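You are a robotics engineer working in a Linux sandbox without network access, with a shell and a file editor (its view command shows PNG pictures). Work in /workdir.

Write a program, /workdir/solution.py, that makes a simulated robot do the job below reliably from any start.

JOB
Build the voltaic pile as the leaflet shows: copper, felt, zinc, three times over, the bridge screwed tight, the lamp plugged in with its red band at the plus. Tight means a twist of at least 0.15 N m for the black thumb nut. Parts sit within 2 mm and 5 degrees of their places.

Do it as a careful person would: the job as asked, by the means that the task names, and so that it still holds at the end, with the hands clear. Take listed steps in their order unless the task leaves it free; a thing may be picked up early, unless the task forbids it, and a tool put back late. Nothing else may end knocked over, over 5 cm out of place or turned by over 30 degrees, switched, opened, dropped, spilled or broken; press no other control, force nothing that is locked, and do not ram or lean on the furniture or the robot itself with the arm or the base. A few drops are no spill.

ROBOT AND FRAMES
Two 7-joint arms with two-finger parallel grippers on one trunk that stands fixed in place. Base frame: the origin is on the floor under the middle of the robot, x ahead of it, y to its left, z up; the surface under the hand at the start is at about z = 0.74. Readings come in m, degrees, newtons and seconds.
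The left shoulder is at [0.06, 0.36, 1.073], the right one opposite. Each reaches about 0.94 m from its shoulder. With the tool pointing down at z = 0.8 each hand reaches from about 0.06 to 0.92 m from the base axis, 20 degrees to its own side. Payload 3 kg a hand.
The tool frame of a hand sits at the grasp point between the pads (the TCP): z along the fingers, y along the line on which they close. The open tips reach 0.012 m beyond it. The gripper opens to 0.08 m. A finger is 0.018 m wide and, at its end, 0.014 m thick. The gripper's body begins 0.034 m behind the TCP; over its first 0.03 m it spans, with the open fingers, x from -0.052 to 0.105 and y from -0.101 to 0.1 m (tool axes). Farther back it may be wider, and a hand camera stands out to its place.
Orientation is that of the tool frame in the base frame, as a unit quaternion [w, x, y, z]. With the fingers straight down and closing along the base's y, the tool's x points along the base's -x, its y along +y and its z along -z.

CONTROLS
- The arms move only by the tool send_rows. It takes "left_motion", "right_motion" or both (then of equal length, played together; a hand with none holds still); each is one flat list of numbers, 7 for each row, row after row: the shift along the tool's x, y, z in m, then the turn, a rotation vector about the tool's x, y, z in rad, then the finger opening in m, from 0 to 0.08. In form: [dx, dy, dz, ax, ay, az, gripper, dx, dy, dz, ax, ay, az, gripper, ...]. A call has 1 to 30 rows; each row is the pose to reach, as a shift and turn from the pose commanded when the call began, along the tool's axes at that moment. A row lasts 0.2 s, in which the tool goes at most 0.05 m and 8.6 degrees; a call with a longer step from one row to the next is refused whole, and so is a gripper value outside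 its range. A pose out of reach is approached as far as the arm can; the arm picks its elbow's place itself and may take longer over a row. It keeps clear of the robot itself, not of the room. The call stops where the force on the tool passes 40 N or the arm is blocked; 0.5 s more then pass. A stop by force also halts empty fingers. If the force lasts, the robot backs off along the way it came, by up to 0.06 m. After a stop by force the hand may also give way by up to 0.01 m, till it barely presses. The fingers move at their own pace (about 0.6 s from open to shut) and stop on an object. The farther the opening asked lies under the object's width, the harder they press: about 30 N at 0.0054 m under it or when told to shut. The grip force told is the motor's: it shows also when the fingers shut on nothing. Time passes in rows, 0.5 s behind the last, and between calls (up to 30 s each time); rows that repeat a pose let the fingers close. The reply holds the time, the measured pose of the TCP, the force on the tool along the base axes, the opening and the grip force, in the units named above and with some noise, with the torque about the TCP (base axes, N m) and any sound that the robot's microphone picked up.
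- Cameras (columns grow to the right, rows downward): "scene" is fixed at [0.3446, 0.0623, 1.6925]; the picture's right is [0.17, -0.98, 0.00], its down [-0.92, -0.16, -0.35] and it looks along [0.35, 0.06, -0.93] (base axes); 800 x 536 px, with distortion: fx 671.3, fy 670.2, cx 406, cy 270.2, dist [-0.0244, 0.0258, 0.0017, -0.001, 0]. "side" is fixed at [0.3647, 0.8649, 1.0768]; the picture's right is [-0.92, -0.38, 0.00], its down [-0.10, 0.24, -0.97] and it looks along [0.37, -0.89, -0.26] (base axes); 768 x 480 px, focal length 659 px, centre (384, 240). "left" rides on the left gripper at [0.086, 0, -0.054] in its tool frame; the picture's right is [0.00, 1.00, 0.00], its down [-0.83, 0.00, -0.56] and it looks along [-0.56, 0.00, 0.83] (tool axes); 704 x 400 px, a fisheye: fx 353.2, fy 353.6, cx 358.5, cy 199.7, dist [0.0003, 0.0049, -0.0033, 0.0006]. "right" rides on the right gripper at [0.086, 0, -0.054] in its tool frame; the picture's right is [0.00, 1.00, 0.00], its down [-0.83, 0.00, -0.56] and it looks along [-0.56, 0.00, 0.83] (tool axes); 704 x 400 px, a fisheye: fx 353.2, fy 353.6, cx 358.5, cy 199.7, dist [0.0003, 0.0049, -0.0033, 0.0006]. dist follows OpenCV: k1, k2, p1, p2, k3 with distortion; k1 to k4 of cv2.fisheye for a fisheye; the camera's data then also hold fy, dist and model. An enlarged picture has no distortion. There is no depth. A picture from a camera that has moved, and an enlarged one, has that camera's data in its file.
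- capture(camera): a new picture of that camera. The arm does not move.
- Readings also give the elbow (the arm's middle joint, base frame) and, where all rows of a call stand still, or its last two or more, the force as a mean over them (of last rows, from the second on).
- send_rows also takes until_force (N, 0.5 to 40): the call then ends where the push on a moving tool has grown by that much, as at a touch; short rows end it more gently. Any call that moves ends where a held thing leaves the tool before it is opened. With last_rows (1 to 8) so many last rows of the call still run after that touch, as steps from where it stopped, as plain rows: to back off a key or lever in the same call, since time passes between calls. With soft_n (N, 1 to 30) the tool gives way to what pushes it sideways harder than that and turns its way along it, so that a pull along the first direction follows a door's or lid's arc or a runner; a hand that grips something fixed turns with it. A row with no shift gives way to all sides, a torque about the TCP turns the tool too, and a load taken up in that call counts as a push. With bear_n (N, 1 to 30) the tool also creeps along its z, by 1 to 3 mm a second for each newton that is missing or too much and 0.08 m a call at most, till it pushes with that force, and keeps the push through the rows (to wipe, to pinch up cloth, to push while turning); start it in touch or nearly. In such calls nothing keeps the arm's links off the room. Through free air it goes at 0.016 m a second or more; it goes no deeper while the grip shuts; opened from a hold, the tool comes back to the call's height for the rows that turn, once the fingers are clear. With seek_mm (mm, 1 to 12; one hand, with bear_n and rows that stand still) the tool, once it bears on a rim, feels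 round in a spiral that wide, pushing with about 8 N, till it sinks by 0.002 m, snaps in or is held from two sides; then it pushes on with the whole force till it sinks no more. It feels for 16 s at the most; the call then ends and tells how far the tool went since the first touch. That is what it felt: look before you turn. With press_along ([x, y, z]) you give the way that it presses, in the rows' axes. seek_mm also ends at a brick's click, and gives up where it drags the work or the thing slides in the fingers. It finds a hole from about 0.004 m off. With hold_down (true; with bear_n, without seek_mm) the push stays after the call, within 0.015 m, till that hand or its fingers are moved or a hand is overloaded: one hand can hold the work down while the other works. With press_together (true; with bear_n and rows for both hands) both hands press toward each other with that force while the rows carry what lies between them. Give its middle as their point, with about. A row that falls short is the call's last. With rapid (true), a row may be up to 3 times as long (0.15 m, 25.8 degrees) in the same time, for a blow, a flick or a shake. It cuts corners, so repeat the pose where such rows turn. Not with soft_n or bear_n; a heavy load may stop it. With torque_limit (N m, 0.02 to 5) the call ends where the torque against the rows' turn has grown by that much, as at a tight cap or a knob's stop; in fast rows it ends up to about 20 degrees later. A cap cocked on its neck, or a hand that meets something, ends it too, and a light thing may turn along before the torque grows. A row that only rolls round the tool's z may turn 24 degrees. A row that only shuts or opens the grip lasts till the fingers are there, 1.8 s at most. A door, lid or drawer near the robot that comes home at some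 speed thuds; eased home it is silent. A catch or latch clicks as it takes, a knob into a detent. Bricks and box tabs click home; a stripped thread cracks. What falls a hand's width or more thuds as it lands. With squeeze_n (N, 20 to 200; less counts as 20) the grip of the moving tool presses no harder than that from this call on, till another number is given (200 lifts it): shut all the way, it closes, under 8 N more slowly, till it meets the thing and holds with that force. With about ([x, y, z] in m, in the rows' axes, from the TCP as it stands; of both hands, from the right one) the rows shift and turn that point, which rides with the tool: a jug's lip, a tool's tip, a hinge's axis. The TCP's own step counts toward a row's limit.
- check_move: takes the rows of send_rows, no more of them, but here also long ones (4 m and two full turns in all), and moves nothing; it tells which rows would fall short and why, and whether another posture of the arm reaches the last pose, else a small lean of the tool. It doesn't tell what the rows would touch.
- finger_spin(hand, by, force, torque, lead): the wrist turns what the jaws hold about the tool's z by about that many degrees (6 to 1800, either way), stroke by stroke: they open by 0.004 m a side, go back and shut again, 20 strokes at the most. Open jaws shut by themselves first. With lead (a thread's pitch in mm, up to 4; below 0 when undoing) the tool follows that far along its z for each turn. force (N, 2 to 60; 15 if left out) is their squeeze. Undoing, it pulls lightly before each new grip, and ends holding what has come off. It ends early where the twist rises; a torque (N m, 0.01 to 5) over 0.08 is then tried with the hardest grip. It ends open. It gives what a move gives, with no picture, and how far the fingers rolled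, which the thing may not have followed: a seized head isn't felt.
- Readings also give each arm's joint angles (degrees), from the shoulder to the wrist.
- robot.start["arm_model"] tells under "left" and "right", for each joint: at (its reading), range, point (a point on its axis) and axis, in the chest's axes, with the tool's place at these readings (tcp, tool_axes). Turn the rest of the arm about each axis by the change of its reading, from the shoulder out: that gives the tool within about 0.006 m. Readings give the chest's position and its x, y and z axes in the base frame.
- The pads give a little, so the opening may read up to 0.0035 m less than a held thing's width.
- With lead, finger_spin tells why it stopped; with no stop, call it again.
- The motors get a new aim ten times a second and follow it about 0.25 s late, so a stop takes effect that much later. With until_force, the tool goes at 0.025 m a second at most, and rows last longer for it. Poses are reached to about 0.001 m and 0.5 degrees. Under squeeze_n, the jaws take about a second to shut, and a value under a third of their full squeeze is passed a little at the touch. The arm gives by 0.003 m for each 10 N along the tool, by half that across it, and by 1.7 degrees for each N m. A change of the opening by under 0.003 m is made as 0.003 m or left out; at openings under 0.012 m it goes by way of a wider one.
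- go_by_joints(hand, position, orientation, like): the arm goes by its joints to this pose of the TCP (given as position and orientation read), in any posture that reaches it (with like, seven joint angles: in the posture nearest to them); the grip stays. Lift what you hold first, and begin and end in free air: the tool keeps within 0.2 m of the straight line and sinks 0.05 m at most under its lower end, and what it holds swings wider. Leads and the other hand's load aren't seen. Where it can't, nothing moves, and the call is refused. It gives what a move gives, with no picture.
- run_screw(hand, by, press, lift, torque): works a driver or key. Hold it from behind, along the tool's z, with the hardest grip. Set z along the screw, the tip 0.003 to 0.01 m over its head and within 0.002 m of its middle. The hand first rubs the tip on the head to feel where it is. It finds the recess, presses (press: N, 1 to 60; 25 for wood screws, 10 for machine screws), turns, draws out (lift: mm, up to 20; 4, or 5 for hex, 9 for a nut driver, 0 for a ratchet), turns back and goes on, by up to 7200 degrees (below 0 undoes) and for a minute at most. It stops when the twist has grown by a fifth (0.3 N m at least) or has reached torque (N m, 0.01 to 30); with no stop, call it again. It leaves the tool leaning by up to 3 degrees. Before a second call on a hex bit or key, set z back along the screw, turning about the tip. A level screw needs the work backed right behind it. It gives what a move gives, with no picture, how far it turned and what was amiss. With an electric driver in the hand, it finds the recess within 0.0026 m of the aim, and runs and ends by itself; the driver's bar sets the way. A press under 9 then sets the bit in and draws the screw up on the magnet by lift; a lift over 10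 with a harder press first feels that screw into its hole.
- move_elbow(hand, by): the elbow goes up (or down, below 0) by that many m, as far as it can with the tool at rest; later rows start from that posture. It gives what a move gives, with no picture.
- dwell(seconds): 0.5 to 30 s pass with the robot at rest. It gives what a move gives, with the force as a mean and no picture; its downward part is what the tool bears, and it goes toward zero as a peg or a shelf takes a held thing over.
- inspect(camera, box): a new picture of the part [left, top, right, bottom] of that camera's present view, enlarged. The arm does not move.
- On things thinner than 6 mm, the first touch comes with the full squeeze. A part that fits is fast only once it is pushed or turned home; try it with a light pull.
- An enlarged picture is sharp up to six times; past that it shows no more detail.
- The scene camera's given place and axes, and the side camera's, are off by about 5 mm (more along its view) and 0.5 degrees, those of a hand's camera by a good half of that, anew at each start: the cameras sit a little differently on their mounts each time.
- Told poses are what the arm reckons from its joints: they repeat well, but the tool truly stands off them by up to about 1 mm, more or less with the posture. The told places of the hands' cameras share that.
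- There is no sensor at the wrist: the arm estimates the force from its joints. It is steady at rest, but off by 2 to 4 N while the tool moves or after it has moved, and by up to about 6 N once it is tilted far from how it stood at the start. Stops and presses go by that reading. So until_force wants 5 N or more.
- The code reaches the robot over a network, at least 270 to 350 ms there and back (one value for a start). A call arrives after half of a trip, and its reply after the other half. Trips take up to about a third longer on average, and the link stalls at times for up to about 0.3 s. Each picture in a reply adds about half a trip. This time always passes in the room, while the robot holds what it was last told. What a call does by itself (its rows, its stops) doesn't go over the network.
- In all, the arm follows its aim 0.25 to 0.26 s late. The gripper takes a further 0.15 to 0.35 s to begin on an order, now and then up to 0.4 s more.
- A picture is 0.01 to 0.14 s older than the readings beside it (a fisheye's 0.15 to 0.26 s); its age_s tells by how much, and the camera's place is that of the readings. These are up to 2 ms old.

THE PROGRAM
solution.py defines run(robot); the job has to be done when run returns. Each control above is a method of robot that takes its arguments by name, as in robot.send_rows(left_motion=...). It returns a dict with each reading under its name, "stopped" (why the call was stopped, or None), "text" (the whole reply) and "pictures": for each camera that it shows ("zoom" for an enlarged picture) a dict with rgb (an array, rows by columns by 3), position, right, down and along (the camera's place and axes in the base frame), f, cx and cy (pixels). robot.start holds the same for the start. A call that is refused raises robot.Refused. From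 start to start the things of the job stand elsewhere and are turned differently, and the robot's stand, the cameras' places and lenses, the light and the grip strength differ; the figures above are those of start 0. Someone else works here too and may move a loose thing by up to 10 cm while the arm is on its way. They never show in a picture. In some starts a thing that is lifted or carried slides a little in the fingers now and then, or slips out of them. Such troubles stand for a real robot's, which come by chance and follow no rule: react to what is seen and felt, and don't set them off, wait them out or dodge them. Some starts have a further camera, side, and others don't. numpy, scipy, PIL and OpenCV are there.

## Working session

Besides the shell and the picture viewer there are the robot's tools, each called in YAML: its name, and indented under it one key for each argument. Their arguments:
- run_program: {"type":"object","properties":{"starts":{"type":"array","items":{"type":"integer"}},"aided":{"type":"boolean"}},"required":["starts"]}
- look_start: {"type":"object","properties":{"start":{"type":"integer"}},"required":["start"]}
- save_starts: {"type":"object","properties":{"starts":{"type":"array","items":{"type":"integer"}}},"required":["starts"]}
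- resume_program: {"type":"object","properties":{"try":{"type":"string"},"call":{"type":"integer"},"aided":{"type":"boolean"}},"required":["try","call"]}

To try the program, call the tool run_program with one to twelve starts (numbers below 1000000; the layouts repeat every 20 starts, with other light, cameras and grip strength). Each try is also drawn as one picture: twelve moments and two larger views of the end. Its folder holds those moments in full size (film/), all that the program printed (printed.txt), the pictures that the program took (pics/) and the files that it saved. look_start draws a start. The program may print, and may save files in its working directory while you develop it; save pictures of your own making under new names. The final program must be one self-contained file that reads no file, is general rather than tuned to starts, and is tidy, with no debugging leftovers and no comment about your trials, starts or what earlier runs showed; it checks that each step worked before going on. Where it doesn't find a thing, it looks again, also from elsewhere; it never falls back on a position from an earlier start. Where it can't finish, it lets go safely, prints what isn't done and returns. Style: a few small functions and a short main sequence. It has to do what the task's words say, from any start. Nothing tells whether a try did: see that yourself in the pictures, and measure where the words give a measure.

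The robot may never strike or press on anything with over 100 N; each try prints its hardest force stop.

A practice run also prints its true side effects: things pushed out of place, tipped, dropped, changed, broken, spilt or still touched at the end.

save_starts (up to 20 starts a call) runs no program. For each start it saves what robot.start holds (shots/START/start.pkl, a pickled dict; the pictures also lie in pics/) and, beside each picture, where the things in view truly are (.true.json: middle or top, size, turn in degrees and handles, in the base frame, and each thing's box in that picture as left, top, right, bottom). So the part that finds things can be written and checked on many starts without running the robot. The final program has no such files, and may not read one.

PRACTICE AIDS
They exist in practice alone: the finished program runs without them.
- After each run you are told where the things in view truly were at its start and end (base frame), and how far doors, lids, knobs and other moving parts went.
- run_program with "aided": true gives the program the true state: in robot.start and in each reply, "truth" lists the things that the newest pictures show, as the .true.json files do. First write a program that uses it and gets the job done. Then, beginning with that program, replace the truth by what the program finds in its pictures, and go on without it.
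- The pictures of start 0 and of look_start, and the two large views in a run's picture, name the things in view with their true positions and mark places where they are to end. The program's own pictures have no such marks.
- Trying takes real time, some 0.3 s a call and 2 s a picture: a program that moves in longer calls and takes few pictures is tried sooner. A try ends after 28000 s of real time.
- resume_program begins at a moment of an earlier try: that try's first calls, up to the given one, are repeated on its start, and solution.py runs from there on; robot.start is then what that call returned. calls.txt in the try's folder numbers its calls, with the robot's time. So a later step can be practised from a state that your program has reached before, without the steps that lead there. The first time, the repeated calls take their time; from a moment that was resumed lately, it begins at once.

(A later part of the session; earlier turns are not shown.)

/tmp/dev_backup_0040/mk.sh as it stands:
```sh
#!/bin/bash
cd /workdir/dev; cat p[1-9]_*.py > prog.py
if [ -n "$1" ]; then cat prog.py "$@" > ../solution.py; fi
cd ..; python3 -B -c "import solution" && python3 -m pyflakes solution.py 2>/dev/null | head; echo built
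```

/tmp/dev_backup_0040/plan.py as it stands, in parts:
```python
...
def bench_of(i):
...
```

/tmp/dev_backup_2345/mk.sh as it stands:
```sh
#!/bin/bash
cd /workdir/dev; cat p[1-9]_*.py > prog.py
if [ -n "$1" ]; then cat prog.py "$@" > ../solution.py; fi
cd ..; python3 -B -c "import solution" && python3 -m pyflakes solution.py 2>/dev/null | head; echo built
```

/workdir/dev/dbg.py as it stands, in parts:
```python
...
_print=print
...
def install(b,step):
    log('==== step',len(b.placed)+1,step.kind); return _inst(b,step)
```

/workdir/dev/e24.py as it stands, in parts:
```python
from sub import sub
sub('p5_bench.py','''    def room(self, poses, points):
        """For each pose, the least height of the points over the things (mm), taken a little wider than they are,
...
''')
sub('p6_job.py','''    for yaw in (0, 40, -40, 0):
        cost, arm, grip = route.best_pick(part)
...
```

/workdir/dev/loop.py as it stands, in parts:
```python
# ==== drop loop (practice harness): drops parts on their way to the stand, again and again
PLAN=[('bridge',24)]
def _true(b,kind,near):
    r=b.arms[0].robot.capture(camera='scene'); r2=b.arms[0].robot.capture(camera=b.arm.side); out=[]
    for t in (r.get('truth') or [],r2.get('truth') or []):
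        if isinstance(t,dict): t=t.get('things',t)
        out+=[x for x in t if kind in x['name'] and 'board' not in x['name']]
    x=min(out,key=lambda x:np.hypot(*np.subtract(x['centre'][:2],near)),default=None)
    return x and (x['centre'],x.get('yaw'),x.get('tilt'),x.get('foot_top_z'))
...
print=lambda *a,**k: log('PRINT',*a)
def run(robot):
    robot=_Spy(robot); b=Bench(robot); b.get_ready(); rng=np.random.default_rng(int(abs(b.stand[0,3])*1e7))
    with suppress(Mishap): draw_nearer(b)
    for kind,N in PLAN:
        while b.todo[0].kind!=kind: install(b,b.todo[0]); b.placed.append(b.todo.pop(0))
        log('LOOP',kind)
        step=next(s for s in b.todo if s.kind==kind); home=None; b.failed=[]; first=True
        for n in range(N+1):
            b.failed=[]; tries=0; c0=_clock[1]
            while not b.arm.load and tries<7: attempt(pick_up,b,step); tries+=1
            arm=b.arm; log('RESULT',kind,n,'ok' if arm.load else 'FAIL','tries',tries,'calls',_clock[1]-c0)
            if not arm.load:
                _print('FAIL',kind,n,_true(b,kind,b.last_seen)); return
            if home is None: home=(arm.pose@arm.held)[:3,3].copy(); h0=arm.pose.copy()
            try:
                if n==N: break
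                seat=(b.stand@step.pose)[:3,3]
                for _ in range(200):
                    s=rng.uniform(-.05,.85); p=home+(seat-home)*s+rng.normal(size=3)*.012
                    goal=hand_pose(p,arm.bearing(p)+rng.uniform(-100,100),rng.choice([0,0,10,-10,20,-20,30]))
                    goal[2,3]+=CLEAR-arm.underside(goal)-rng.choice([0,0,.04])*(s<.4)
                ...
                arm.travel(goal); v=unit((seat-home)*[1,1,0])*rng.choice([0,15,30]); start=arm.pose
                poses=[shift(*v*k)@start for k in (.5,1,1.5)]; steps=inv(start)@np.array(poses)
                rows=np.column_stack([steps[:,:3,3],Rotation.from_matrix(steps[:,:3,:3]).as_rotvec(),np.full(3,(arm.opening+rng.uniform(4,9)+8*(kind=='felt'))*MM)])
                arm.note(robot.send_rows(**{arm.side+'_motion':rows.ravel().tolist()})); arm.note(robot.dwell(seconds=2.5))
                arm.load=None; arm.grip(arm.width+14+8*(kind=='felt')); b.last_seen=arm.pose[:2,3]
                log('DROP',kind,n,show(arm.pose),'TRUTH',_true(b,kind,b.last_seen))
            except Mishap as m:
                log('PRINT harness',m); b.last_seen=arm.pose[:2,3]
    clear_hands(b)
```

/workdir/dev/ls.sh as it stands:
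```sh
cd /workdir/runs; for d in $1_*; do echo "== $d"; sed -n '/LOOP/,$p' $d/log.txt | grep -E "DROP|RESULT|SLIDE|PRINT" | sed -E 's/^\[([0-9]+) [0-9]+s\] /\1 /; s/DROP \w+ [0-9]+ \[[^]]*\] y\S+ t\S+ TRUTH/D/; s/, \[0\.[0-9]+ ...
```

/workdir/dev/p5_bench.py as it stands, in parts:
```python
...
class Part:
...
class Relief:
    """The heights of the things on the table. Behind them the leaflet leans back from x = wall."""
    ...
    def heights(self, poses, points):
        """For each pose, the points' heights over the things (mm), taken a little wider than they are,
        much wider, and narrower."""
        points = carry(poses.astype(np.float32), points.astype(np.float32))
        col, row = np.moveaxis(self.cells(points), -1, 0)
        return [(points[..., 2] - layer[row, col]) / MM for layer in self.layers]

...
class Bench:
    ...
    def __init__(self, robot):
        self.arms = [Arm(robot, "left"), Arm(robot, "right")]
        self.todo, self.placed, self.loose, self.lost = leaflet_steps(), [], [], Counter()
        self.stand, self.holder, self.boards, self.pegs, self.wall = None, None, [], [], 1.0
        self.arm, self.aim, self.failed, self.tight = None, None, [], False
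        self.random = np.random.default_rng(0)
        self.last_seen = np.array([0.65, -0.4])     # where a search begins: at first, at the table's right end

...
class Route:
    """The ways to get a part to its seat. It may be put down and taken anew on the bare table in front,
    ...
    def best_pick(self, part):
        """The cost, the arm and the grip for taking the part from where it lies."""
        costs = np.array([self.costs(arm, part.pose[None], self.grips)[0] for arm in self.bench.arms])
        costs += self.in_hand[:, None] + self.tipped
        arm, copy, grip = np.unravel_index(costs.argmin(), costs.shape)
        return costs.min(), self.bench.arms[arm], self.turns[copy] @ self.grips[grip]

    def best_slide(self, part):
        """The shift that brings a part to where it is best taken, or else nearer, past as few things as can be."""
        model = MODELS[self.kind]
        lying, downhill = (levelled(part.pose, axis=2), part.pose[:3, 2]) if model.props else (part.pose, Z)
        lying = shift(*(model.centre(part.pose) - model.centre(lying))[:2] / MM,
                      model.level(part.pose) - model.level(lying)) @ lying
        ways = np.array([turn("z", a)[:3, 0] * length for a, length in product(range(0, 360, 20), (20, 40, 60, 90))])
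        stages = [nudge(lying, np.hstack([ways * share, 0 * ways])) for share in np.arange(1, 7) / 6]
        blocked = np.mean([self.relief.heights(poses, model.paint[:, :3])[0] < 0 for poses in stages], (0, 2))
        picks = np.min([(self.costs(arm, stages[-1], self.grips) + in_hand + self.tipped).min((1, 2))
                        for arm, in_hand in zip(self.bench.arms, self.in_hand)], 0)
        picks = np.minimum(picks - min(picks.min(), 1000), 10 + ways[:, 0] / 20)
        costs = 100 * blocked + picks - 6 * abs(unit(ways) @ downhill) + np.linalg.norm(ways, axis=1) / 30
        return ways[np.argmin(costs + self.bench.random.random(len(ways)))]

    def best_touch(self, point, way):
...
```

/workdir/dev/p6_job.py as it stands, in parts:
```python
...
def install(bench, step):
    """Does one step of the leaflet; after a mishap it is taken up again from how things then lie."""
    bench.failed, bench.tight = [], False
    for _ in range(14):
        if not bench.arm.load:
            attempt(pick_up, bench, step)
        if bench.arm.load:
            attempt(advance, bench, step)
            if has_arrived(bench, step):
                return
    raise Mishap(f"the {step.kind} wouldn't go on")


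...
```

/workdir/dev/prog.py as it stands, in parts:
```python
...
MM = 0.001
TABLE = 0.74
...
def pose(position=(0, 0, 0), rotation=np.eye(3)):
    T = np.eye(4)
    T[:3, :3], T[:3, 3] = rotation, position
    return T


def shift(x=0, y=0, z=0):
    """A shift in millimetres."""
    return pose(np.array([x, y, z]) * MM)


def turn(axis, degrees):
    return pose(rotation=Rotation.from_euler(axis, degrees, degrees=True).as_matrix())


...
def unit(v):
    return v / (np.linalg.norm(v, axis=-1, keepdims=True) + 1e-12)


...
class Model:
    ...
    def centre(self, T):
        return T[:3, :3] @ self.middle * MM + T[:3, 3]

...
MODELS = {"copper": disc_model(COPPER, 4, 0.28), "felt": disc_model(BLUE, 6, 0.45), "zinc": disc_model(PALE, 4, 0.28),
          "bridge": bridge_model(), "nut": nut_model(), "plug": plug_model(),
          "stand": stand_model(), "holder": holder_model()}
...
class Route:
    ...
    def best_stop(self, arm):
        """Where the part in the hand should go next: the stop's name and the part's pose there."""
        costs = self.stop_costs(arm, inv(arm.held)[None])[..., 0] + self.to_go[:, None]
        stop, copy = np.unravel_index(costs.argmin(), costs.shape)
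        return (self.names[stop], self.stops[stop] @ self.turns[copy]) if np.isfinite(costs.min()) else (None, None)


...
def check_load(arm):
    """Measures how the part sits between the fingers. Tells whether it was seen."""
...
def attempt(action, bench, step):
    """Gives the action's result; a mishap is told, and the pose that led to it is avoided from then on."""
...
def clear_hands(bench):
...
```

View /workdir/v/a.png

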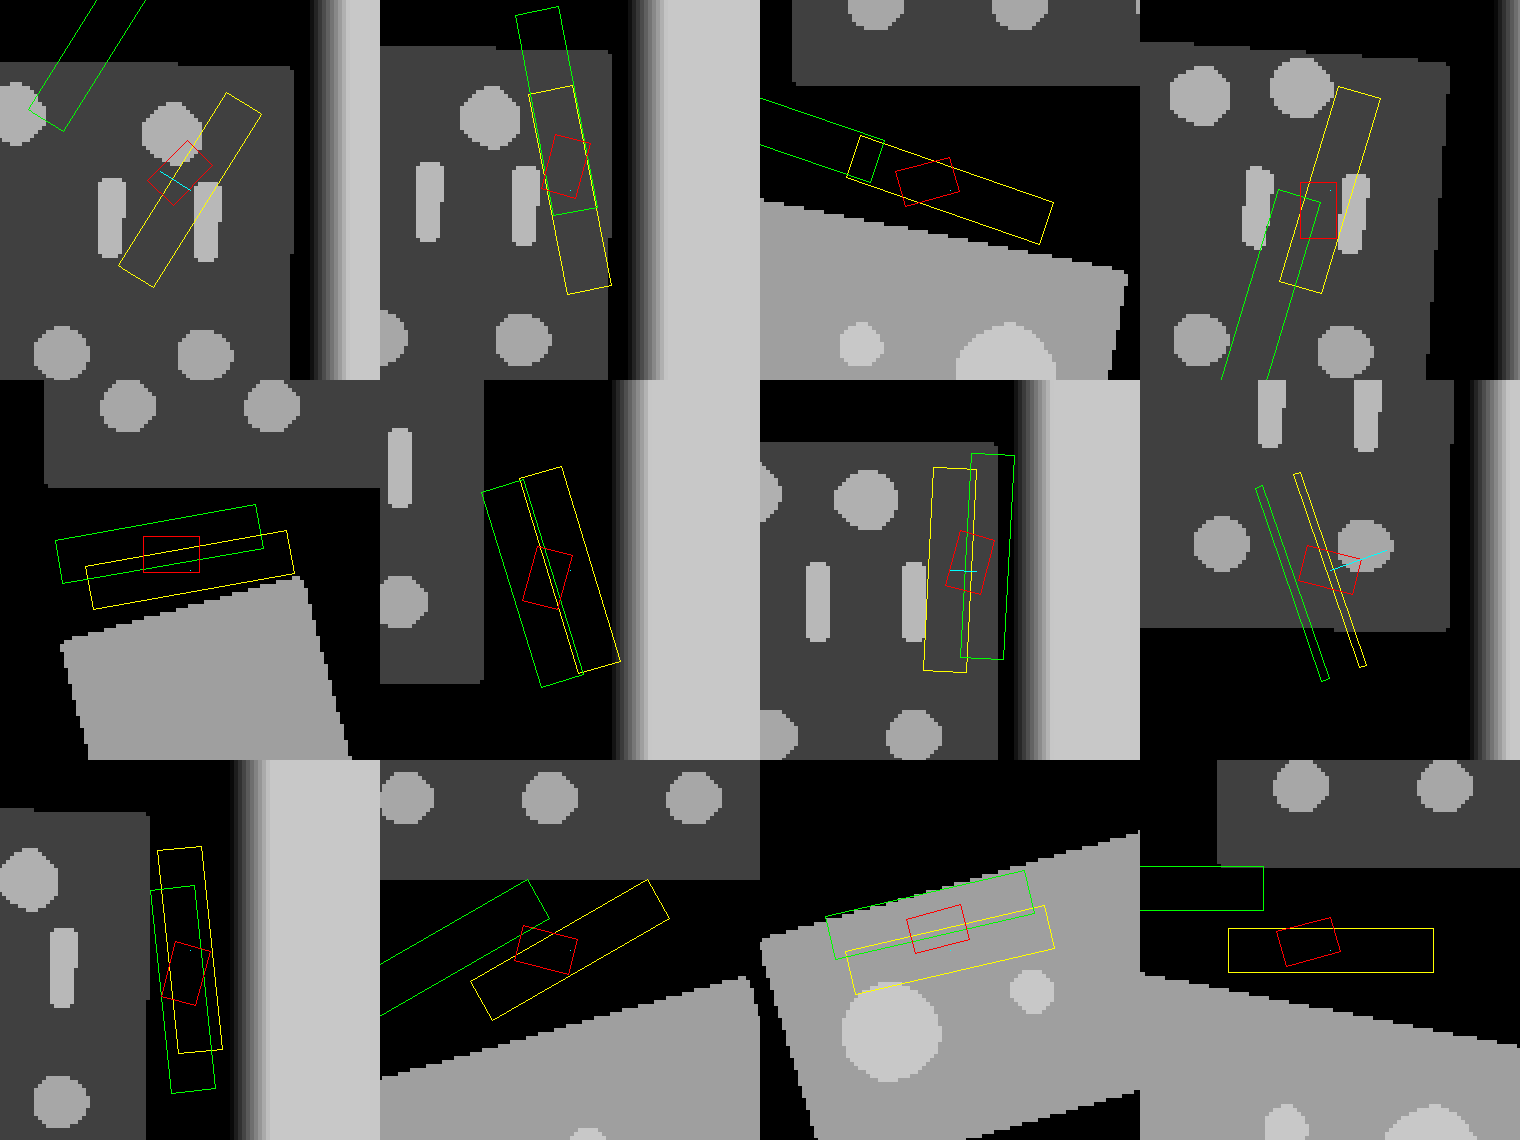

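```bash
cd /workdir/dev; python3 - <<'E'
def sub(f,a,b):
    s=open(f).read(); assert s.count(a)==1,(f,a,s.count(a)); open(f,'w').write(s.replace(a,b))
sub('p5_bench.py','''        picks = np.minimum(picks - min(picks.min(), 1000), 10 + ways[:, 0] / 20)
        costs = 100 * blocked + picks - 6 * abs(unit(ways) @ downhill) + np.linalg.norm(ways, axis=1) / 30
        return ways[np.argmin(costs + self.bench.random.random(len(ways)))]
''','''        costs = np.minimum(picks - min(picks.min(), 1000), 10 + ways[:, 0] / 20) - 6 * abs(unit(ways) @ downhill)
        costs += np.linalg.norm(ways, axis=1) * (3 * blocked + 0.03)
        costs += 3 * sum(np.linalg.norm(stages[-1][:, :2, 3] - spot, axis=1) < 30 * MM for spot in self.bench.tried)
        self.bench.tried += [lying[:2, 3], stages[-1][costs.argmin(), :2, 3]]
        return ways[costs.argmin()]
''')
sub('p5_bench.py','''        self.arm, self.aim, self.failed, self.tight = None, None, [], False
        self.random = np.random.default_rng(0)
''','''        self.arm, self.aim, self.tight = None, None, False
        self.failed, self.tried = [], []            # in this step: hand poses that went wrong, ends of slides
''')
sub('p6_job.py','bench.failed, bench.tight = [], False','bench.failed, bench.tried, bench.tight = [], [], False')
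sub('loop.py',"b.failed=[]; tries=0","b.failed=[]; b.tried=[]; tries=0")
sub('loop.py',"tries<7","tries<10")
E
./mk.sh; cat > t6.py <<'E'
from plan import *
cases=[(1,[0.699,-0.157,0.756],122,-35),(1,[0.73,-0.149,0.75],79,0),(16,[0.6,-0.029,0.742],19,0),(19,[0.681,-0.199,0.75],-73,0),(2,[0.644,-0.14,0.742],-10,0),(8,[0.792,-0.088,0.742],73,0),(8,[0.725,-0.155,0.755],-87,-26),(1,[.689,-.062,.759],71,90),(1,[.771,-.15,.742],84,0),(16,[.578,-.04,.742],0,0),(0,[.86,-.1,.742],90,0),(5,[.81,-.15,.742],90,0)]
M=MODELS['bridge']
for i,c,yaw,roll in cases:
    b=bench_of(i); b.loose=[p for p in b.loose if p.kind=='nut']; b.placed,b.todo=b.todo[:9],b.todo[9:]
    part=Part('bridge',pose(c)@turn('z',yaw)@turn('x',roll)@shift(z=-2)); out=[]
    for n in range(10):
        r=Route(b,b.todo[0],part); c0=r.best_pick(part)[0]
        if np.isfinite(c0): out.append('PICK %.1f'%c0); break
        way=r.best_slide(part); p=M.centre(part.pose)+way*MM; T=pose((*p[:2],TABLE))@turn('z',yaw)
        fl=Relief(b.boards); T=shift(z=-fl.heights(T,np.zeros((1,3)))[0][0])@T; part.pose=T; out.append(str((p[:2]*1e3).round().astype(int)))
    print(i,c,' '.join(out))
E
python3 t6.py
```

```text
built
1 [0.699, -0.157, 0.756] [ 714 -144] PICK 4.5
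1 [0.73, -0.149, 0.75] [ 727 -169] [ 711 -257] [ 666 -335] PICK 1.2
16 [0.6, -0.029, 0.742] [515 -60] PICK 2.5
19 [0.681, -0.199, 0.75] [ 651 -147] PICK 1.7
2 [0.644, -0.14, 0.742] [ 629 -153] PICK 3.3
8 [0.792, -0.088, 0.742] [773 -81] [770 -61] [773 -42] [770 -22] [759  37] [749  20] [746   0] [726   0] [716 -17] [697 -10]
8 [0.725, -0.155, 0.755] [ 745 -155] [ 725 -190] [ 732 -229] [ 687 -307] PICK 1.4
1 [0.689, -0.062, 0.759] [670 -55] PICK 2.0
1 [0.771, -0.15, 0.742] [ 768 -130] [774 -91] [768 -52] [774 -12] [729  66] [684  27] PICK 1.0
16 [0.578, -0.04, 0.742] [522 -61] PICK 3.1
0 [0.86, -0.1, 0.742] [863 -80] [870 -41] [863  -2] [857  38] [788  96] PICK 4.3
5 [0.81, -0.15, 0.742] [741 -92] PICK 3.3
```

```bash
cd /workdir/dev; python3 - <<'E'
def sub(f,a,b):
    s=open(f).read(); assert s.count(a)==1,(f,a,s.count(a)); open(f,'w').write(s.replace(a,b))
sub('loop.py',"PLAN=[('bridge',24)]","PLAN=[('bridge',4),('nut',14),('plug',12)]")
sub('loop.py',"""            while not b.arm.load and tries<10: attempt(pick_up,b,step); tries+=1
""","""            while tries<13:
                tries+=1
                if not b.arm.load: attempt(pick_up,b,step)
                if b.arm.load:
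                    try:
                        seen=check_load(b.arm)
                        if seen and Route(b,step).best_stop(b.arm)[0]=='seat': break
                    except Mishap: pass
                    attempt(advance,b,step); b.last_seen=b.arm.pose[:2,3]
""")
sub('loop.py',"""_true(b,kind,b.last_seen)); return""","""_true(b,kind,b.last_seen)); b.todo=[s for s in b.todo if s.kind not in (kind,'bridge')]; break""")
sub('loop.py',"""        while b.todo[0].kind!=kind: install(b,b.todo[0]); b.placed.append(b.todo.pop(0))
""","""        while b.todo[0].kind!=kind:
            try: install(b,b.todo[0])
            except Mishap as m: _print('INSTALL FAIL',m)
            b.placed.append(b.todo.pop(0))
""")
sub('loop.py',"""    clear_hands(b)
""","""    if b.todo:
        with suppress(Mishap): install(b,b.todo[0])
    clear_hands(b)
""")
sub('loop.py',"""    x=min(out,key""","""    if kind=='nut': out=[x for x in out if not any(np.hypot(*(p.pose[:2,3]-x['centre'][:2]))<.008 for p in b.loose if p.kind=='nut')] or out
    x=min(out,key""")
E
./mk.sh dbg.py loop.py
```

```text
built
```

run_program:
  starts: [1,9,13,18]
  aided: true

```text
start 1: the program ran to its end; ended at 5403 s after 1869 calls; force stops 0; side effects: none; picture: runs/060_start1/film.png
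truly, at the start (base frame, m): pile stand middle [0.568, 0.141, 0.78], turned -29.0 degrees; copper disc middle [0.695, 0.385, 0.759], turned -91.0 degrees; felt disc middle [0.551, 0.388, 0.76], turned -91.0 degrees; zinc disc middle [0.562, -0.077, 0.759], turned -89.0 degrees; copper disc middle [0.55, 0.312, 0.759], turned -91.0 degrees; felt disc middle [0.706, -0.074, 0.76], turned -89.0 degrees; zinc disc middle [0.622, 0.31, 0.759], turned -91.0 degrees; copper disc middle [0.634, -0.075, 0.759], turned -89.0 degrees; felt disc middle [0.694, 0.309, 0.76], turned -91.0 degrees; zinc disc middle [0.623, 0.386, 0.759], turned -91.0 degrees; brass bridge middle [0.686, -0.142, 0.759], turned 1.0 degrees; black thumb nut middle [0.69, -0.185, 0.755], turned 144.0 degrees; black thumb nut middle [0.611, -0.195, 0.755], turned 13.0 degrees; lamp plug middle [0.467, -0.128, 0.75], turned -96.0 degrees; fittings board middle [0.635, -0.128, 0.753], turned -89.0 degrees; disc board middle [0.623, 0.348, 0.75], turned -91.0 degrees
truly, at the end (base frame, m): pile stand middle [0.568, 0.14, 0.78], turned -30.0 degrees; copper disc middle [0.515, 0.171, 0.795], turned -130.0 degrees; felt disc middle [0.514, 0.171, 0.772], turned -126.0 degrees; zinc disc middle [0.515, 0.171, 0.777], turned -76.0 degrees; copper disc middle [0.514, 0.171, 0.781], turned -111.0 degrees; felt disc middle [0.514, 0.172, 0.799], turned -39.0 degrees; zinc disc middle [0.514, 0.172, 0.804], turned -117.0 degrees; copper disc middle [0.515, 0.171, 0.767], turned -79.0 degrees; felt disc middle [0.515, 0.171, 0.786], turned -123.0 degrees; zinc disc middle [0.515, 0.171, 0.791], turned -128.0 degrees; brass bridge middle [0.546, 0.153, 0.809], turned -31.0 degrees; black thumb nut middle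 [0.578, 0.134, 0.818], turned 18.0 degrees; black thumb nut middle [0.514, 0.171, 0.818], turned -34.0 degrees; lamp plug middle [0.407, -0.179, 0.75], turned 151.0 degrees; disc board middle [0.623, 0.348, 0.75], turned -91.0 degrees; orange t-shirt middle [0.589, 0.697, 0.771], its own corners (two of the hem, then the upper outer ends) [[0.621, 0.708, 0.749], [0.595, 0.715, 0.741], [0.531, 0.783, 0.741], [0.616, 0.597, 0.742]], the middle of its top edge [0.545, 0.68, 0.742], 21% lying open
FAIL plug 1 ([0.407, -0.179, 0.75], 151.0, 90, [0.74, 0.761])

start 9: the program ran to its end; ended at 4688 s after 1509 calls; force stops 0; side effects: none; picture: runs/060_start9/film.png
truly, at the start (base frame, m): pile stand middle [0.738, 0.151, 0.78], turned 144.0 degrees; copper disc middle [0.808, 0.463, 0.759], turned -87.0 degrees; felt disc middle [0.664, 0.455, 0.76], turned -87.0 degrees; zinc disc middle [0.663, -0.022, 0.759], turned -90.0 degrees; copper disc middle [0.668, 0.379, 0.759], turned -87.0 degrees; felt disc middle [0.807, -0.022, 0.76], turned -90.0 degrees; zinc disc middle [0.74, 0.383, 0.759], turned -87.0 degrees; copper disc middle [0.735, -0.022, 0.759], turned -90.0 degrees; felt disc middle [0.811, 0.387, 0.76], turned -87.0 degrees; zinc disc middle [0.736, 0.459, 0.759], turned -87.0 degrees; brass bridge middle [0.785, -0.09, 0.759], turned 0.0 degrees; black thumb nut middle [0.807, -0.129, 0.755], turned 16.0 degrees; black thumb nut middle [0.707, -0.111, 0.755], turned 12.0 degrees; lamp plug middle [0.581, -0.066, 0.75], turned -168.0 degrees; fittings board middle [0.735, -0.075, 0.753], turned -90.0 degrees
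truly, at the end (base frame, m): pile stand middle [0.738, 0.151, 0.78], turned 144.0 degrees; copper disc middle [0.787, 0.114, 0.781], turned -121.0 degrees; felt disc middle [0.787, 0.114, 0.786], turned -124.0 degrees; zinc disc middle [0.788, 0.113, 0.804], turned -73.0 degrees; copper disc middle [0.788, 0.114, 0.767], turned -110.0 degrees; felt disc middle [0.787, 0.114, 0.799], turned -121.0 degrees; zinc disc middle [0.788, 0.114, 0.791], turned -106.0 degrees; copper disc middle [0.788, 0.114, 0.795], turned -80.0 degrees; felt disc middle [0.788, 0.114, 0.772], turned -110.0 degrees; zinc disc middle [0.788, 0.114, 0.777], turned -119.0 degrees; brass bridge middle [0.758, 0.136, 0.809], turned -36.0 degrees; black thumb nut middle [0.788, 0.114, 0.818], turned 131.0 degrees; black thumb nut middle [0.728, 0.158, 0.818], turned 72.0 degrees; lamp plug middle [0.747, 0.125, 0.778], turned -147.0 degrees; disc board middle [0.738, 0.421, 0.75], turned -87.0 degrees
FAIL plug 1 ([0.747, 0.125, 0.778], -147.0, 90, [0.76, 0.796])

start 13: the program ran to its end; ended at 9353 s after 3224 calls; force stops 0; side effects: none; picture: runs/060_start13/film.png
truly, at the start (base frame, m): pile stand middle [0.594, 0.029, 0.78], turned -156.0 degrees; copper disc middle [0.747, 0.318, 0.759], turned -83.0 degrees; felt disc middle [0.604, 0.299, 0.76], turned -83.0 degrees; zinc disc middle [0.623, -0.17, 0.759], turned -88.0 degrees; copper disc middle [0.614, 0.224, 0.759], turned -83.0 degrees; felt disc middle [0.767, -0.166, 0.76], turned -88.0 degrees; zinc disc middle [0.685, 0.233, 0.759], turned -83.0 degrees; copper disc middle [0.695, -0.168, 0.759], turned -88.0 degrees; felt disc middle [0.757, 0.243, 0.76], turned -83.0 degrees; zinc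 disc middle [0.675, 0.309, 0.759], turned -83.0 degrees; brass bridge middle [0.747, -0.235, 0.759], turned 2.0 degrees; black thumb nut middle [0.764, -0.288, 0.755], turned -88.0 degrees; black thumb nut middle [0.689, -0.29, 0.755], turned -88.0 degrees; lamp plug middle [0.54, -0.282, 0.75], turned -86.0 degrees; disc board middle [0.68, 0.271, 0.75], turned -83.0 degrees; fittings board middle [0.697, -0.221, 0.753], turned -88.0 degrees
truly, at the end (base frame, m): pile stand middle [0.594, 0.029, 0.78], turned -156.0 degrees; copper disc middle [0.651, 0.055, 0.794], turned -103.0 degrees; felt disc middle [0.65, 0.054, 0.785], turned -103.0 degrees; zinc disc middle [0.651, 0.055, 0.777], turned -70.0 degrees; copper disc middle [0.651, 0.054, 0.767], turned -92.0 degrees; felt disc middle [0.651, 0.055, 0.799], turned -56.0 degrees; zinc disc middle [0.651, 0.055, 0.804], turned -123.0 degrees; copper disc middle [0.65, 0.055, 0.781], turned -59.0 degrees; felt disc middle [0.651, 0.054, 0.772], turned -99.0 degrees; zinc disc middle [0.65, 0.055, 0.79], turned -95.0 degrees; brass bridge middle [0.617, 0.04, 0.809], turned -156.0 degrees; black thumb nut middle [0.651, 0.055, 0.817], turned -136.0 degrees; black thumb nut middle [1.086, -0.216, 0.751], turned 21.0 degrees; lamp plug middle [0.629, -0.242, 0.776], turned -89.0 degrees; orange t-shirt middle [0.639, 0.597, 0.771], its own corners (two of the hem, then the upper outer ends) [[0.671, 0.608, 0.749], [0.645, 0.615, 0.741], [0.581, 0.683, 0.741], [0.666, 0.497, 0.742]], the middle of its top edge [0.595, 0.58, 0.742], 21% lying open; disc board middle [0.68, 0.271, 0.75], turned -83.0 degrees
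INSTALL FAIL the nut wouldn't go on
FAIL plug 2 ([0.629, -0.242, 0.776], -89.0, 0, [0.753, 0.8])

start 18: the program ran to its end; ended at 4918 s after 1667 calls; force stops 0; side effects: none; picture: runs/060_start18/film.png
truly, at the start (base frame, m): pile stand middle [0.649, -0.012, 0.78], turned 6.0 degrees; copper disc middle [0.745, 0.292, 0.759], turned -88.0 degrees; felt disc middle [0.602, 0.287, 0.76], turned -88.0 degrees; zinc disc middle [0.612, -0.179, 0.759], turned -85.0 degrees; copper disc middle [0.604, 0.212, 0.759], turned -88.0 degrees; felt disc middle [0.755, -0.167, 0.76], turned -85.0 degrees; zinc disc middle [0.676, 0.214, 0.759], turned -88.0 degrees; copper disc middle [0.684, -0.173, 0.759], turned -85.0 degrees; felt disc middle [0.748, 0.216, 0.76], turned -88.0 degrees; zinc disc middle [0.674, 0.29, 0.759], turned -88.0 degrees; brass bridge middle [0.739, -0.237, 0.759], turned 5.0 degrees; black thumb nut middle [0.728, -0.3, 0.755], turned -165.0 degrees; black thumb nut middle [0.684, -0.295, 0.755], turned -85.0 degrees; lamp plug middle [0.534, -0.213, 0.75], turned 91.0 degrees; disc board middle [0.675, 0.252, 0.75], turned -88.0 degrees; fittings board middle [0.688, -0.226, 0.753], turned -85.0 degrees
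truly, at the end (base frame, m): pile stand middle [0.648, -0.012, 0.78], turned 6.0 degrees; copper disc middle [0.587, -0.019, 0.795], turned -127.0 degrees; felt disc middle [0.587, -0.019, 0.772], turned -119.0 degrees; zinc disc middle [0.587, -0.019, 0.804], turned -62.0 degrees; copper disc middle [0.587, -0.019, 0.767], turned -116.0 degrees; felt disc middle [0.587, -0.019, 0.799], turned -69.0 degrees; zinc disc middle [0.587, -0.019, 0.791], turned -117.0 degrees; copper disc middle [0.586, -0.019, 0.781], turned -70.0 degrees; felt disc middle [0.587, -0.019, 0.786], turned -119.0 degrees; zinc disc middle [0.587, -0.019, 0.777], turned -118.0 degrees; brass bridge middle [0.623, -0.016, 0.809], turned 6.0 degrees; black thumb nut middle [0.587, -0.019, 0.818], turned 139.0 degrees; black thumb nut middle [0.66, -0.011, 0.818], turned 136.0 degrees; lamp plug middle [0.639, -0.094, 0.76], turned -85.0 degrees; orange t-shirt middle [0.639, 0.597, 0.771], its own corners (two of the hem, then the upper outer ends) [[0.671, 0.608, 0.749], [0.645, 0.615, 0.741], [0.581, 0.683, 0.741], [0.666, 0.497, 0.742]], the middle of its top edge [0.595, 0.58, 0.742], 21% lying open; fittings board middle [0.689, -0.225, 0.753], turned -85.0 degrees
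FAIL plug 6 ([0.639, -0.094, 0.76], -85.0, 144, [0.73, 0.789])
```

```bash
cd /workdir; bash dev/ls.sh 060 | grep -v "SLIDE way" | cut -c1-130 | head -170
```

```text
== 060_start1
264 D ([0.522, 0.066, 0.742], -19.0, 0)
   271 SLIDE0 [524.4 65. 739.9] y161.3 t0.0 TRUTH ([0.522, 0.066, 0.742], -19.0, 0)
   280 SLIDE1 TRUTH ([0.529, 0.028, 0.742], -19.0, 0)
   289 SLIDE0 [530.7 26.5 740.4] y161.2 t2.2 TRUTH ([0.529, 0.028, 0.742], -19.0, 0)
   298 SLIDE1 TRUTH ([0.509, -0.006, 0.742], -19.0, 0)
   312 1 ok tries 3 calls 48
404 D ([0.455, 0.064, 0.747], -148.0, 180)
   435 PRINT Step 11: the nut is no longer where it was.
   453 1 ok tries 3 calls 49
479 D ([0.51, 0.009, 0.747], 14.0, 180)
   515 PRINT Step 11: the right hand didn't get where it was sent.
   550 3 ok tries 4 calls 71
579 D ([0.524, 0.129, 0.767], 165.0, 0)
   611 5 ok tries 2 calls 32
618 D ([0.529, 0.077, 0.747], -146.0, 180)
   649 PRINT Step 11: the hand met something on its way to the nut.
   672 SLIDE0 [470.6 29.3 759.5] y-3.0 t176.8 TRUTH ([0.469, 0.03, 0.747], -123.0, 180)
   684 SLIDE1 TRUTH ([0.462, 0.018, 0.747], -123.0, 180)
   762 6 ok tries 6 calls 144
770 D ([0.518, -0.074, 0.753], -102.0, 149)
   809 PRINT Step 11: the hand met something on its way to the nut.
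   821 PRINT Step 11: the hand met something on its way to the nut.
   876 7 ok tries 6 calls 106
883 D ([0.565, 0.004, 0.747], -93.0, 180)
   892 PRINT Step 11: the hand met something on its way to the nut.
   944 PRINT Step 11: the hand met something on its way to the nut.
   971 SLIDE0 [472.9 28. 743.1] y-1.4 t0.9 TRUTH ([0.471, 0.029, 0.747], -107.0, 180)
   983 SLIDE1 TRUTH ([0.46, 0.019, 0.747], -107.0, 180)
   1011 SLIDE0 [461.9 18.6 754. ] y-2.5 t180.0 TRUTH ([0.46, 0.019, 0.747], -107.0, 180)
   1019 SLIDE1 TRUTH ([0.447, -0.005, 0.747], -107.0, 180)
   1056 PRINT Step 11: the hand met something on its way to the nut.
   1113 8 ok tries 10 calls 230
1120 D ([0.715, -0.005, 0.747], 43.0, 180)
   1154 PRINT Step 11: the hand met something on its way to the nut.
   1166 PRINT Step 11: the hand met something on its way to the nut.
   1223 9 ok tries 6 calls 103
1230 D ([0.62, 0.019, 0.753], -134.0, 90)
   1281 10 ok tries 3 calls 51
1310 D ([0.561, -0.027, 0.747], -145.0, 0)
   1342 12 ok tries 2 calls 32
1371 D ([0.487, -0.112, 0.753], -98.0, 90)
   1464 PRINT Step 11: the hand met something on its way to the nut.
   1520 14 ok tries 5 calls 149
   1546 SLIDE0 [ 481.9 -111.8 752.5] y-8.1 t90.0 TRUTH ([0.487, -0.112, 0.753], -98.0, 90)
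   1556 SLIDE1 TRUTH ([0.47, -0.1, 0.75], -107.0, 29)
   1681 0 ok tries 4 calls 80
1689 D ([0.424, -0.092, 0.75], -156.0, 90)
   1864 1 FAIL tries 13 calls 175
9 plain
== 060_start13
389 D ([0.694, -0.351, 0.747], -70.0, 180)
   405 SLIDE0 [ 694.3 -350.2 754. ] y-12.0 t180.0 TRUTH ([0.694, -0.351, 0.747], -70.0, 180)
   418 SLIDE1 TRUTH ([0.683, -0.373, 0.747], -71.0, 180)
   445 SLIDE0 [ 682.8 -372.1 762. ] y-3.4 t180.0 TRUTH ([0.683, -0.373, 0.747], -71.0, 180)
   457 SLIDE1 TRUTH ([0.701, -0.388, 0.747], -70.0, 180)
   470 PRINT Step 11: the right hand didn't get where it was sent.
   513 PRINT Step 11: the part slipped out of the fingers.
   608 1 ok tries 9 calls 219
   654 PRINT harness the part slipped out of the fingers
672 D ([1.086, -0.216, 0.751], 21.0, 102)
   782 PRINT Step 11: the fingers didn't close well on the nut.
   790 PRINT Step 11: the nut is no longer where it was.
   848 5 ok tries 6 calls 176
855 D ([0.549, -0.024, 0.767], 14.0, 180)
   918 6 ok tries 3 calls 63
926 D ([0.841, 0.08, 0.753], 46.0, 90)
   969 PRINT Step 11: the nut is no longer where it was.
   1024 SLIDE0 [844.4 75.2 752.5] y135.8 t90.0 TRUTH ([0.841, 0.08, 0.753], 46.0, 90)
   1034 SLIDE1 TRUTH ([0.824, 0.086, 0.747], 30.0, 180)
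   1073 PRINT Step 11: the left hand didn't get where it was sent.
   1116 PRINT Step 11: the part slipped out of the fingers.
   1185 SLIDE0 [404.7 203.5 762. ] y-25.3 t179.9 TRUTH ([0.405, 0.203, 0.747], 2.0, 180)
   1199 SLIDE1 TRUTH ([0.399, 0.19, 0.747], 2.0, 180)
   1261 7 ok tries 10 calls 335
1287 D ([1.086, -0.216, 0.751], 21.0, 102)
   1332 9 ok tries 2 calls 45
1339 D ([0.811, -0.045, 0.747], 53.0, 180)
   1417 10 ok tries 4 calls 78
1424 D ([0.643, -0.119, 0.753], -116.0, 90)
   1478 11 ok tries 3 calls 54
1486 D ([0.689, -0.024, 0.753], -104.0, 90)
   1509 PRINT Step 11: the part slipped out of the fingers.
   1522 12 ok tries 2 calls 36
1529 D ([1.086, -0.216, 0.751], 21.0, 102)
   1570 13 ok tries 2 calls 41
1577 D ([0.604, -0.112, 0.747], 1.0, 180)
   1612 PRINT Step 11: the part slipped out of the fingers.
   1626 14 ok tries 3 calls 49
   1646 PRINT Step 12: no nut is to be seen.
   1735 PRINT Step 12: no nut is to be seen.
   1831 PRINT Step 12: no nut is to be seen.
   1926 PRINT Step 12: no nut is to be seen.
   2023 PRINT Step 12: no nut is to be seen.
   2119 PRINT Step 12: no nut is to be seen.
   2214 PRINT Step 12: no nut is to be seen.
   2314 PRINT Step 12: no nut is to be seen.
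   2415 PRINT Step 12: no nut is to be seen.
   2510 PRINT Step 12: no nut is to be seen.
   2606 PRINT Step 12: no nut is to be seen.
   2704 PRINT Step 12: no nut is to be seen.
   2800 PRINT Step 12: no nut is to be seen.
   2898 PRINT Step 12: no nut is to be seen.
   2954 0 ok tries 3 calls 56
2961 D ([0.733, -0.207, 0.758], 50.0, 90)
   3013 1 ok tries 3 calls 52
3020 D ([0.574, -0.118, 0.75], -35.0, 90)
   3220 2 FAIL tries 13 calls 200
10 plain
== 060_start18
274 D ([0.594, -0.104, 0.742], -10.0, 0)
   284 SLIDE0 [ 595.3 -103.9 740. ] y169.9 t0.0 TRUTH ([0.594, -0.104, 0.742], -10.0, 0)
   293 SLIDE1 TRUTH ([0.505, -0.104, 0.742], -11.0, 0)
   306 2 ok tries 2 calls 32
313 D ([0.673, -0.148, 0.75], 32.0, 0)
   326 PRINT Step 10: the part slipped out of the fingers.
   339 3 ok tries 2 calls 26
   365 PRINT Step 10: the part slipped out of the fingers.
   375 SLIDE0 [ 707.1 -106.9 741.4] y5.5 t1.3 TRUTH ([0.709, -0.106, 0.742], 5.0, 180)
   383 SLIDE1 TRUTH ([0.765, -0.086, 0.742], 5.0, 180)
461 D ([0.616, -0.217, 0.755], 49.0, 180)
   472 SLIDE0 [ 617.2 -217.1 762.1] y5.7 t180.0 TRUTH ([0.616, -0.217, 0.755], 49.0, 180)
   481 SLIDE1 TRUTH ([0.636, -0.21, 0.761], 94.0, 90)
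   490 SLIDE0 [ 591.8 -214.8 748. ] y3.4 t0.0 TRUTH ([0.591, -0.215, 0.755], -148.0, 0)
   499 SLIDE1 TRUTH ([0.586, -0.204, 0.755], -148.0, 0)
   512 3 ok tries 3 calls 51
541 D ([0.636, -0.21, 0.761], 94.0, 90)
   569 SLIDE0 [ 495.2 -114.7 754. ] y13.2 t180.0 TRUTH ([0.496, -0.115, 0.747], 105.0, 180)
   580 SLIDE1 TRUTH ([0.483, -0.119, 0.747], 105.0, 180)
   596 PRINT Step 11: the hand met something on its way to the nut.
   657 5 ok tries 5 calls 116
665 D ([0.578, -0.114, 0.747], 173.0, 180)
   737 6 ok tries 4 calls 72
785 D ([0.65, -0.101, 0.747], -77.0, 180)
   858 9 ok tries 4 calls 73
   1170 0 ok tries 3 calls 51
1178 D ([0.725, -0.168, 0.766], 171.0, 90)
   1237 1 ok tries 3 calls 59
1245 D ([0.684, -0.109, 0.75], 143.0, 90)
   1295 2 ok tries 3 calls 50
1302 D ([0.646, -0.163, 0.766], -39.0, 90)
   1358 3 ok tries 3 calls 56
1367 D ([0.742, -0.199, 0.758], -50.0, 90)
   1424 4 ok tries 3 calls 57
1431 D ([0.715, -0.11, 0.75], 70.0, 90)
   1485 5 ok tries 3 calls 54
1492 D ([0.639, -0.094, 0.76], -85.0, 144)
   1531 PRINT Step 13: the plug is no longer where it was.
   1539 PRINT Step 13: the plug is no longer where it was.
   1548 PRINT Step 13: the plug is no longer where it was.
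   1556 PRINT Step 13: the plug is no longer where it was.
   1569 PRINT Step 13: the plug is no longer where it was.
   1581 PRINT Step 13: the plug is no longer where it was.
   1593 PRINT Step 13: the plug is no longer where it was.
   1603 PRINT Step 13: the plug is no longer where it was.
   1619 PRINT Step 13: the plug is no longer where it was.
   1630 PRINT Step 13: the plug is no longer where it was.
   1646 PRINT Step 13: the plug is no longer where it was.
   1654 PRINT Step 13: the plug is no longer where it was.
   1663 PRINT Step 13: the plug is no longer where it was.
   1663 6 FAIL tries 13 calls 171
14 plain
== 060_start9
270 D ([0.828, 0.027, 0.753], -2.0, 166)
   283 SLIDE0 [830.8 28.6 756.5] y-2.1 t0.0 TRUTH ([0.828, 0.027, 0.753], -2.0, 166)
   295 PRINT Step 10: the left hand didn't get where it was sent.
   331 PRINT Step 10: the bridge is no longer where it was.
   345 2 ok tries 4 calls 75
   425 0 ok tries 2 calls 26
432 D ([0.479, 0.102, 0.747], -100.0, 180)
```

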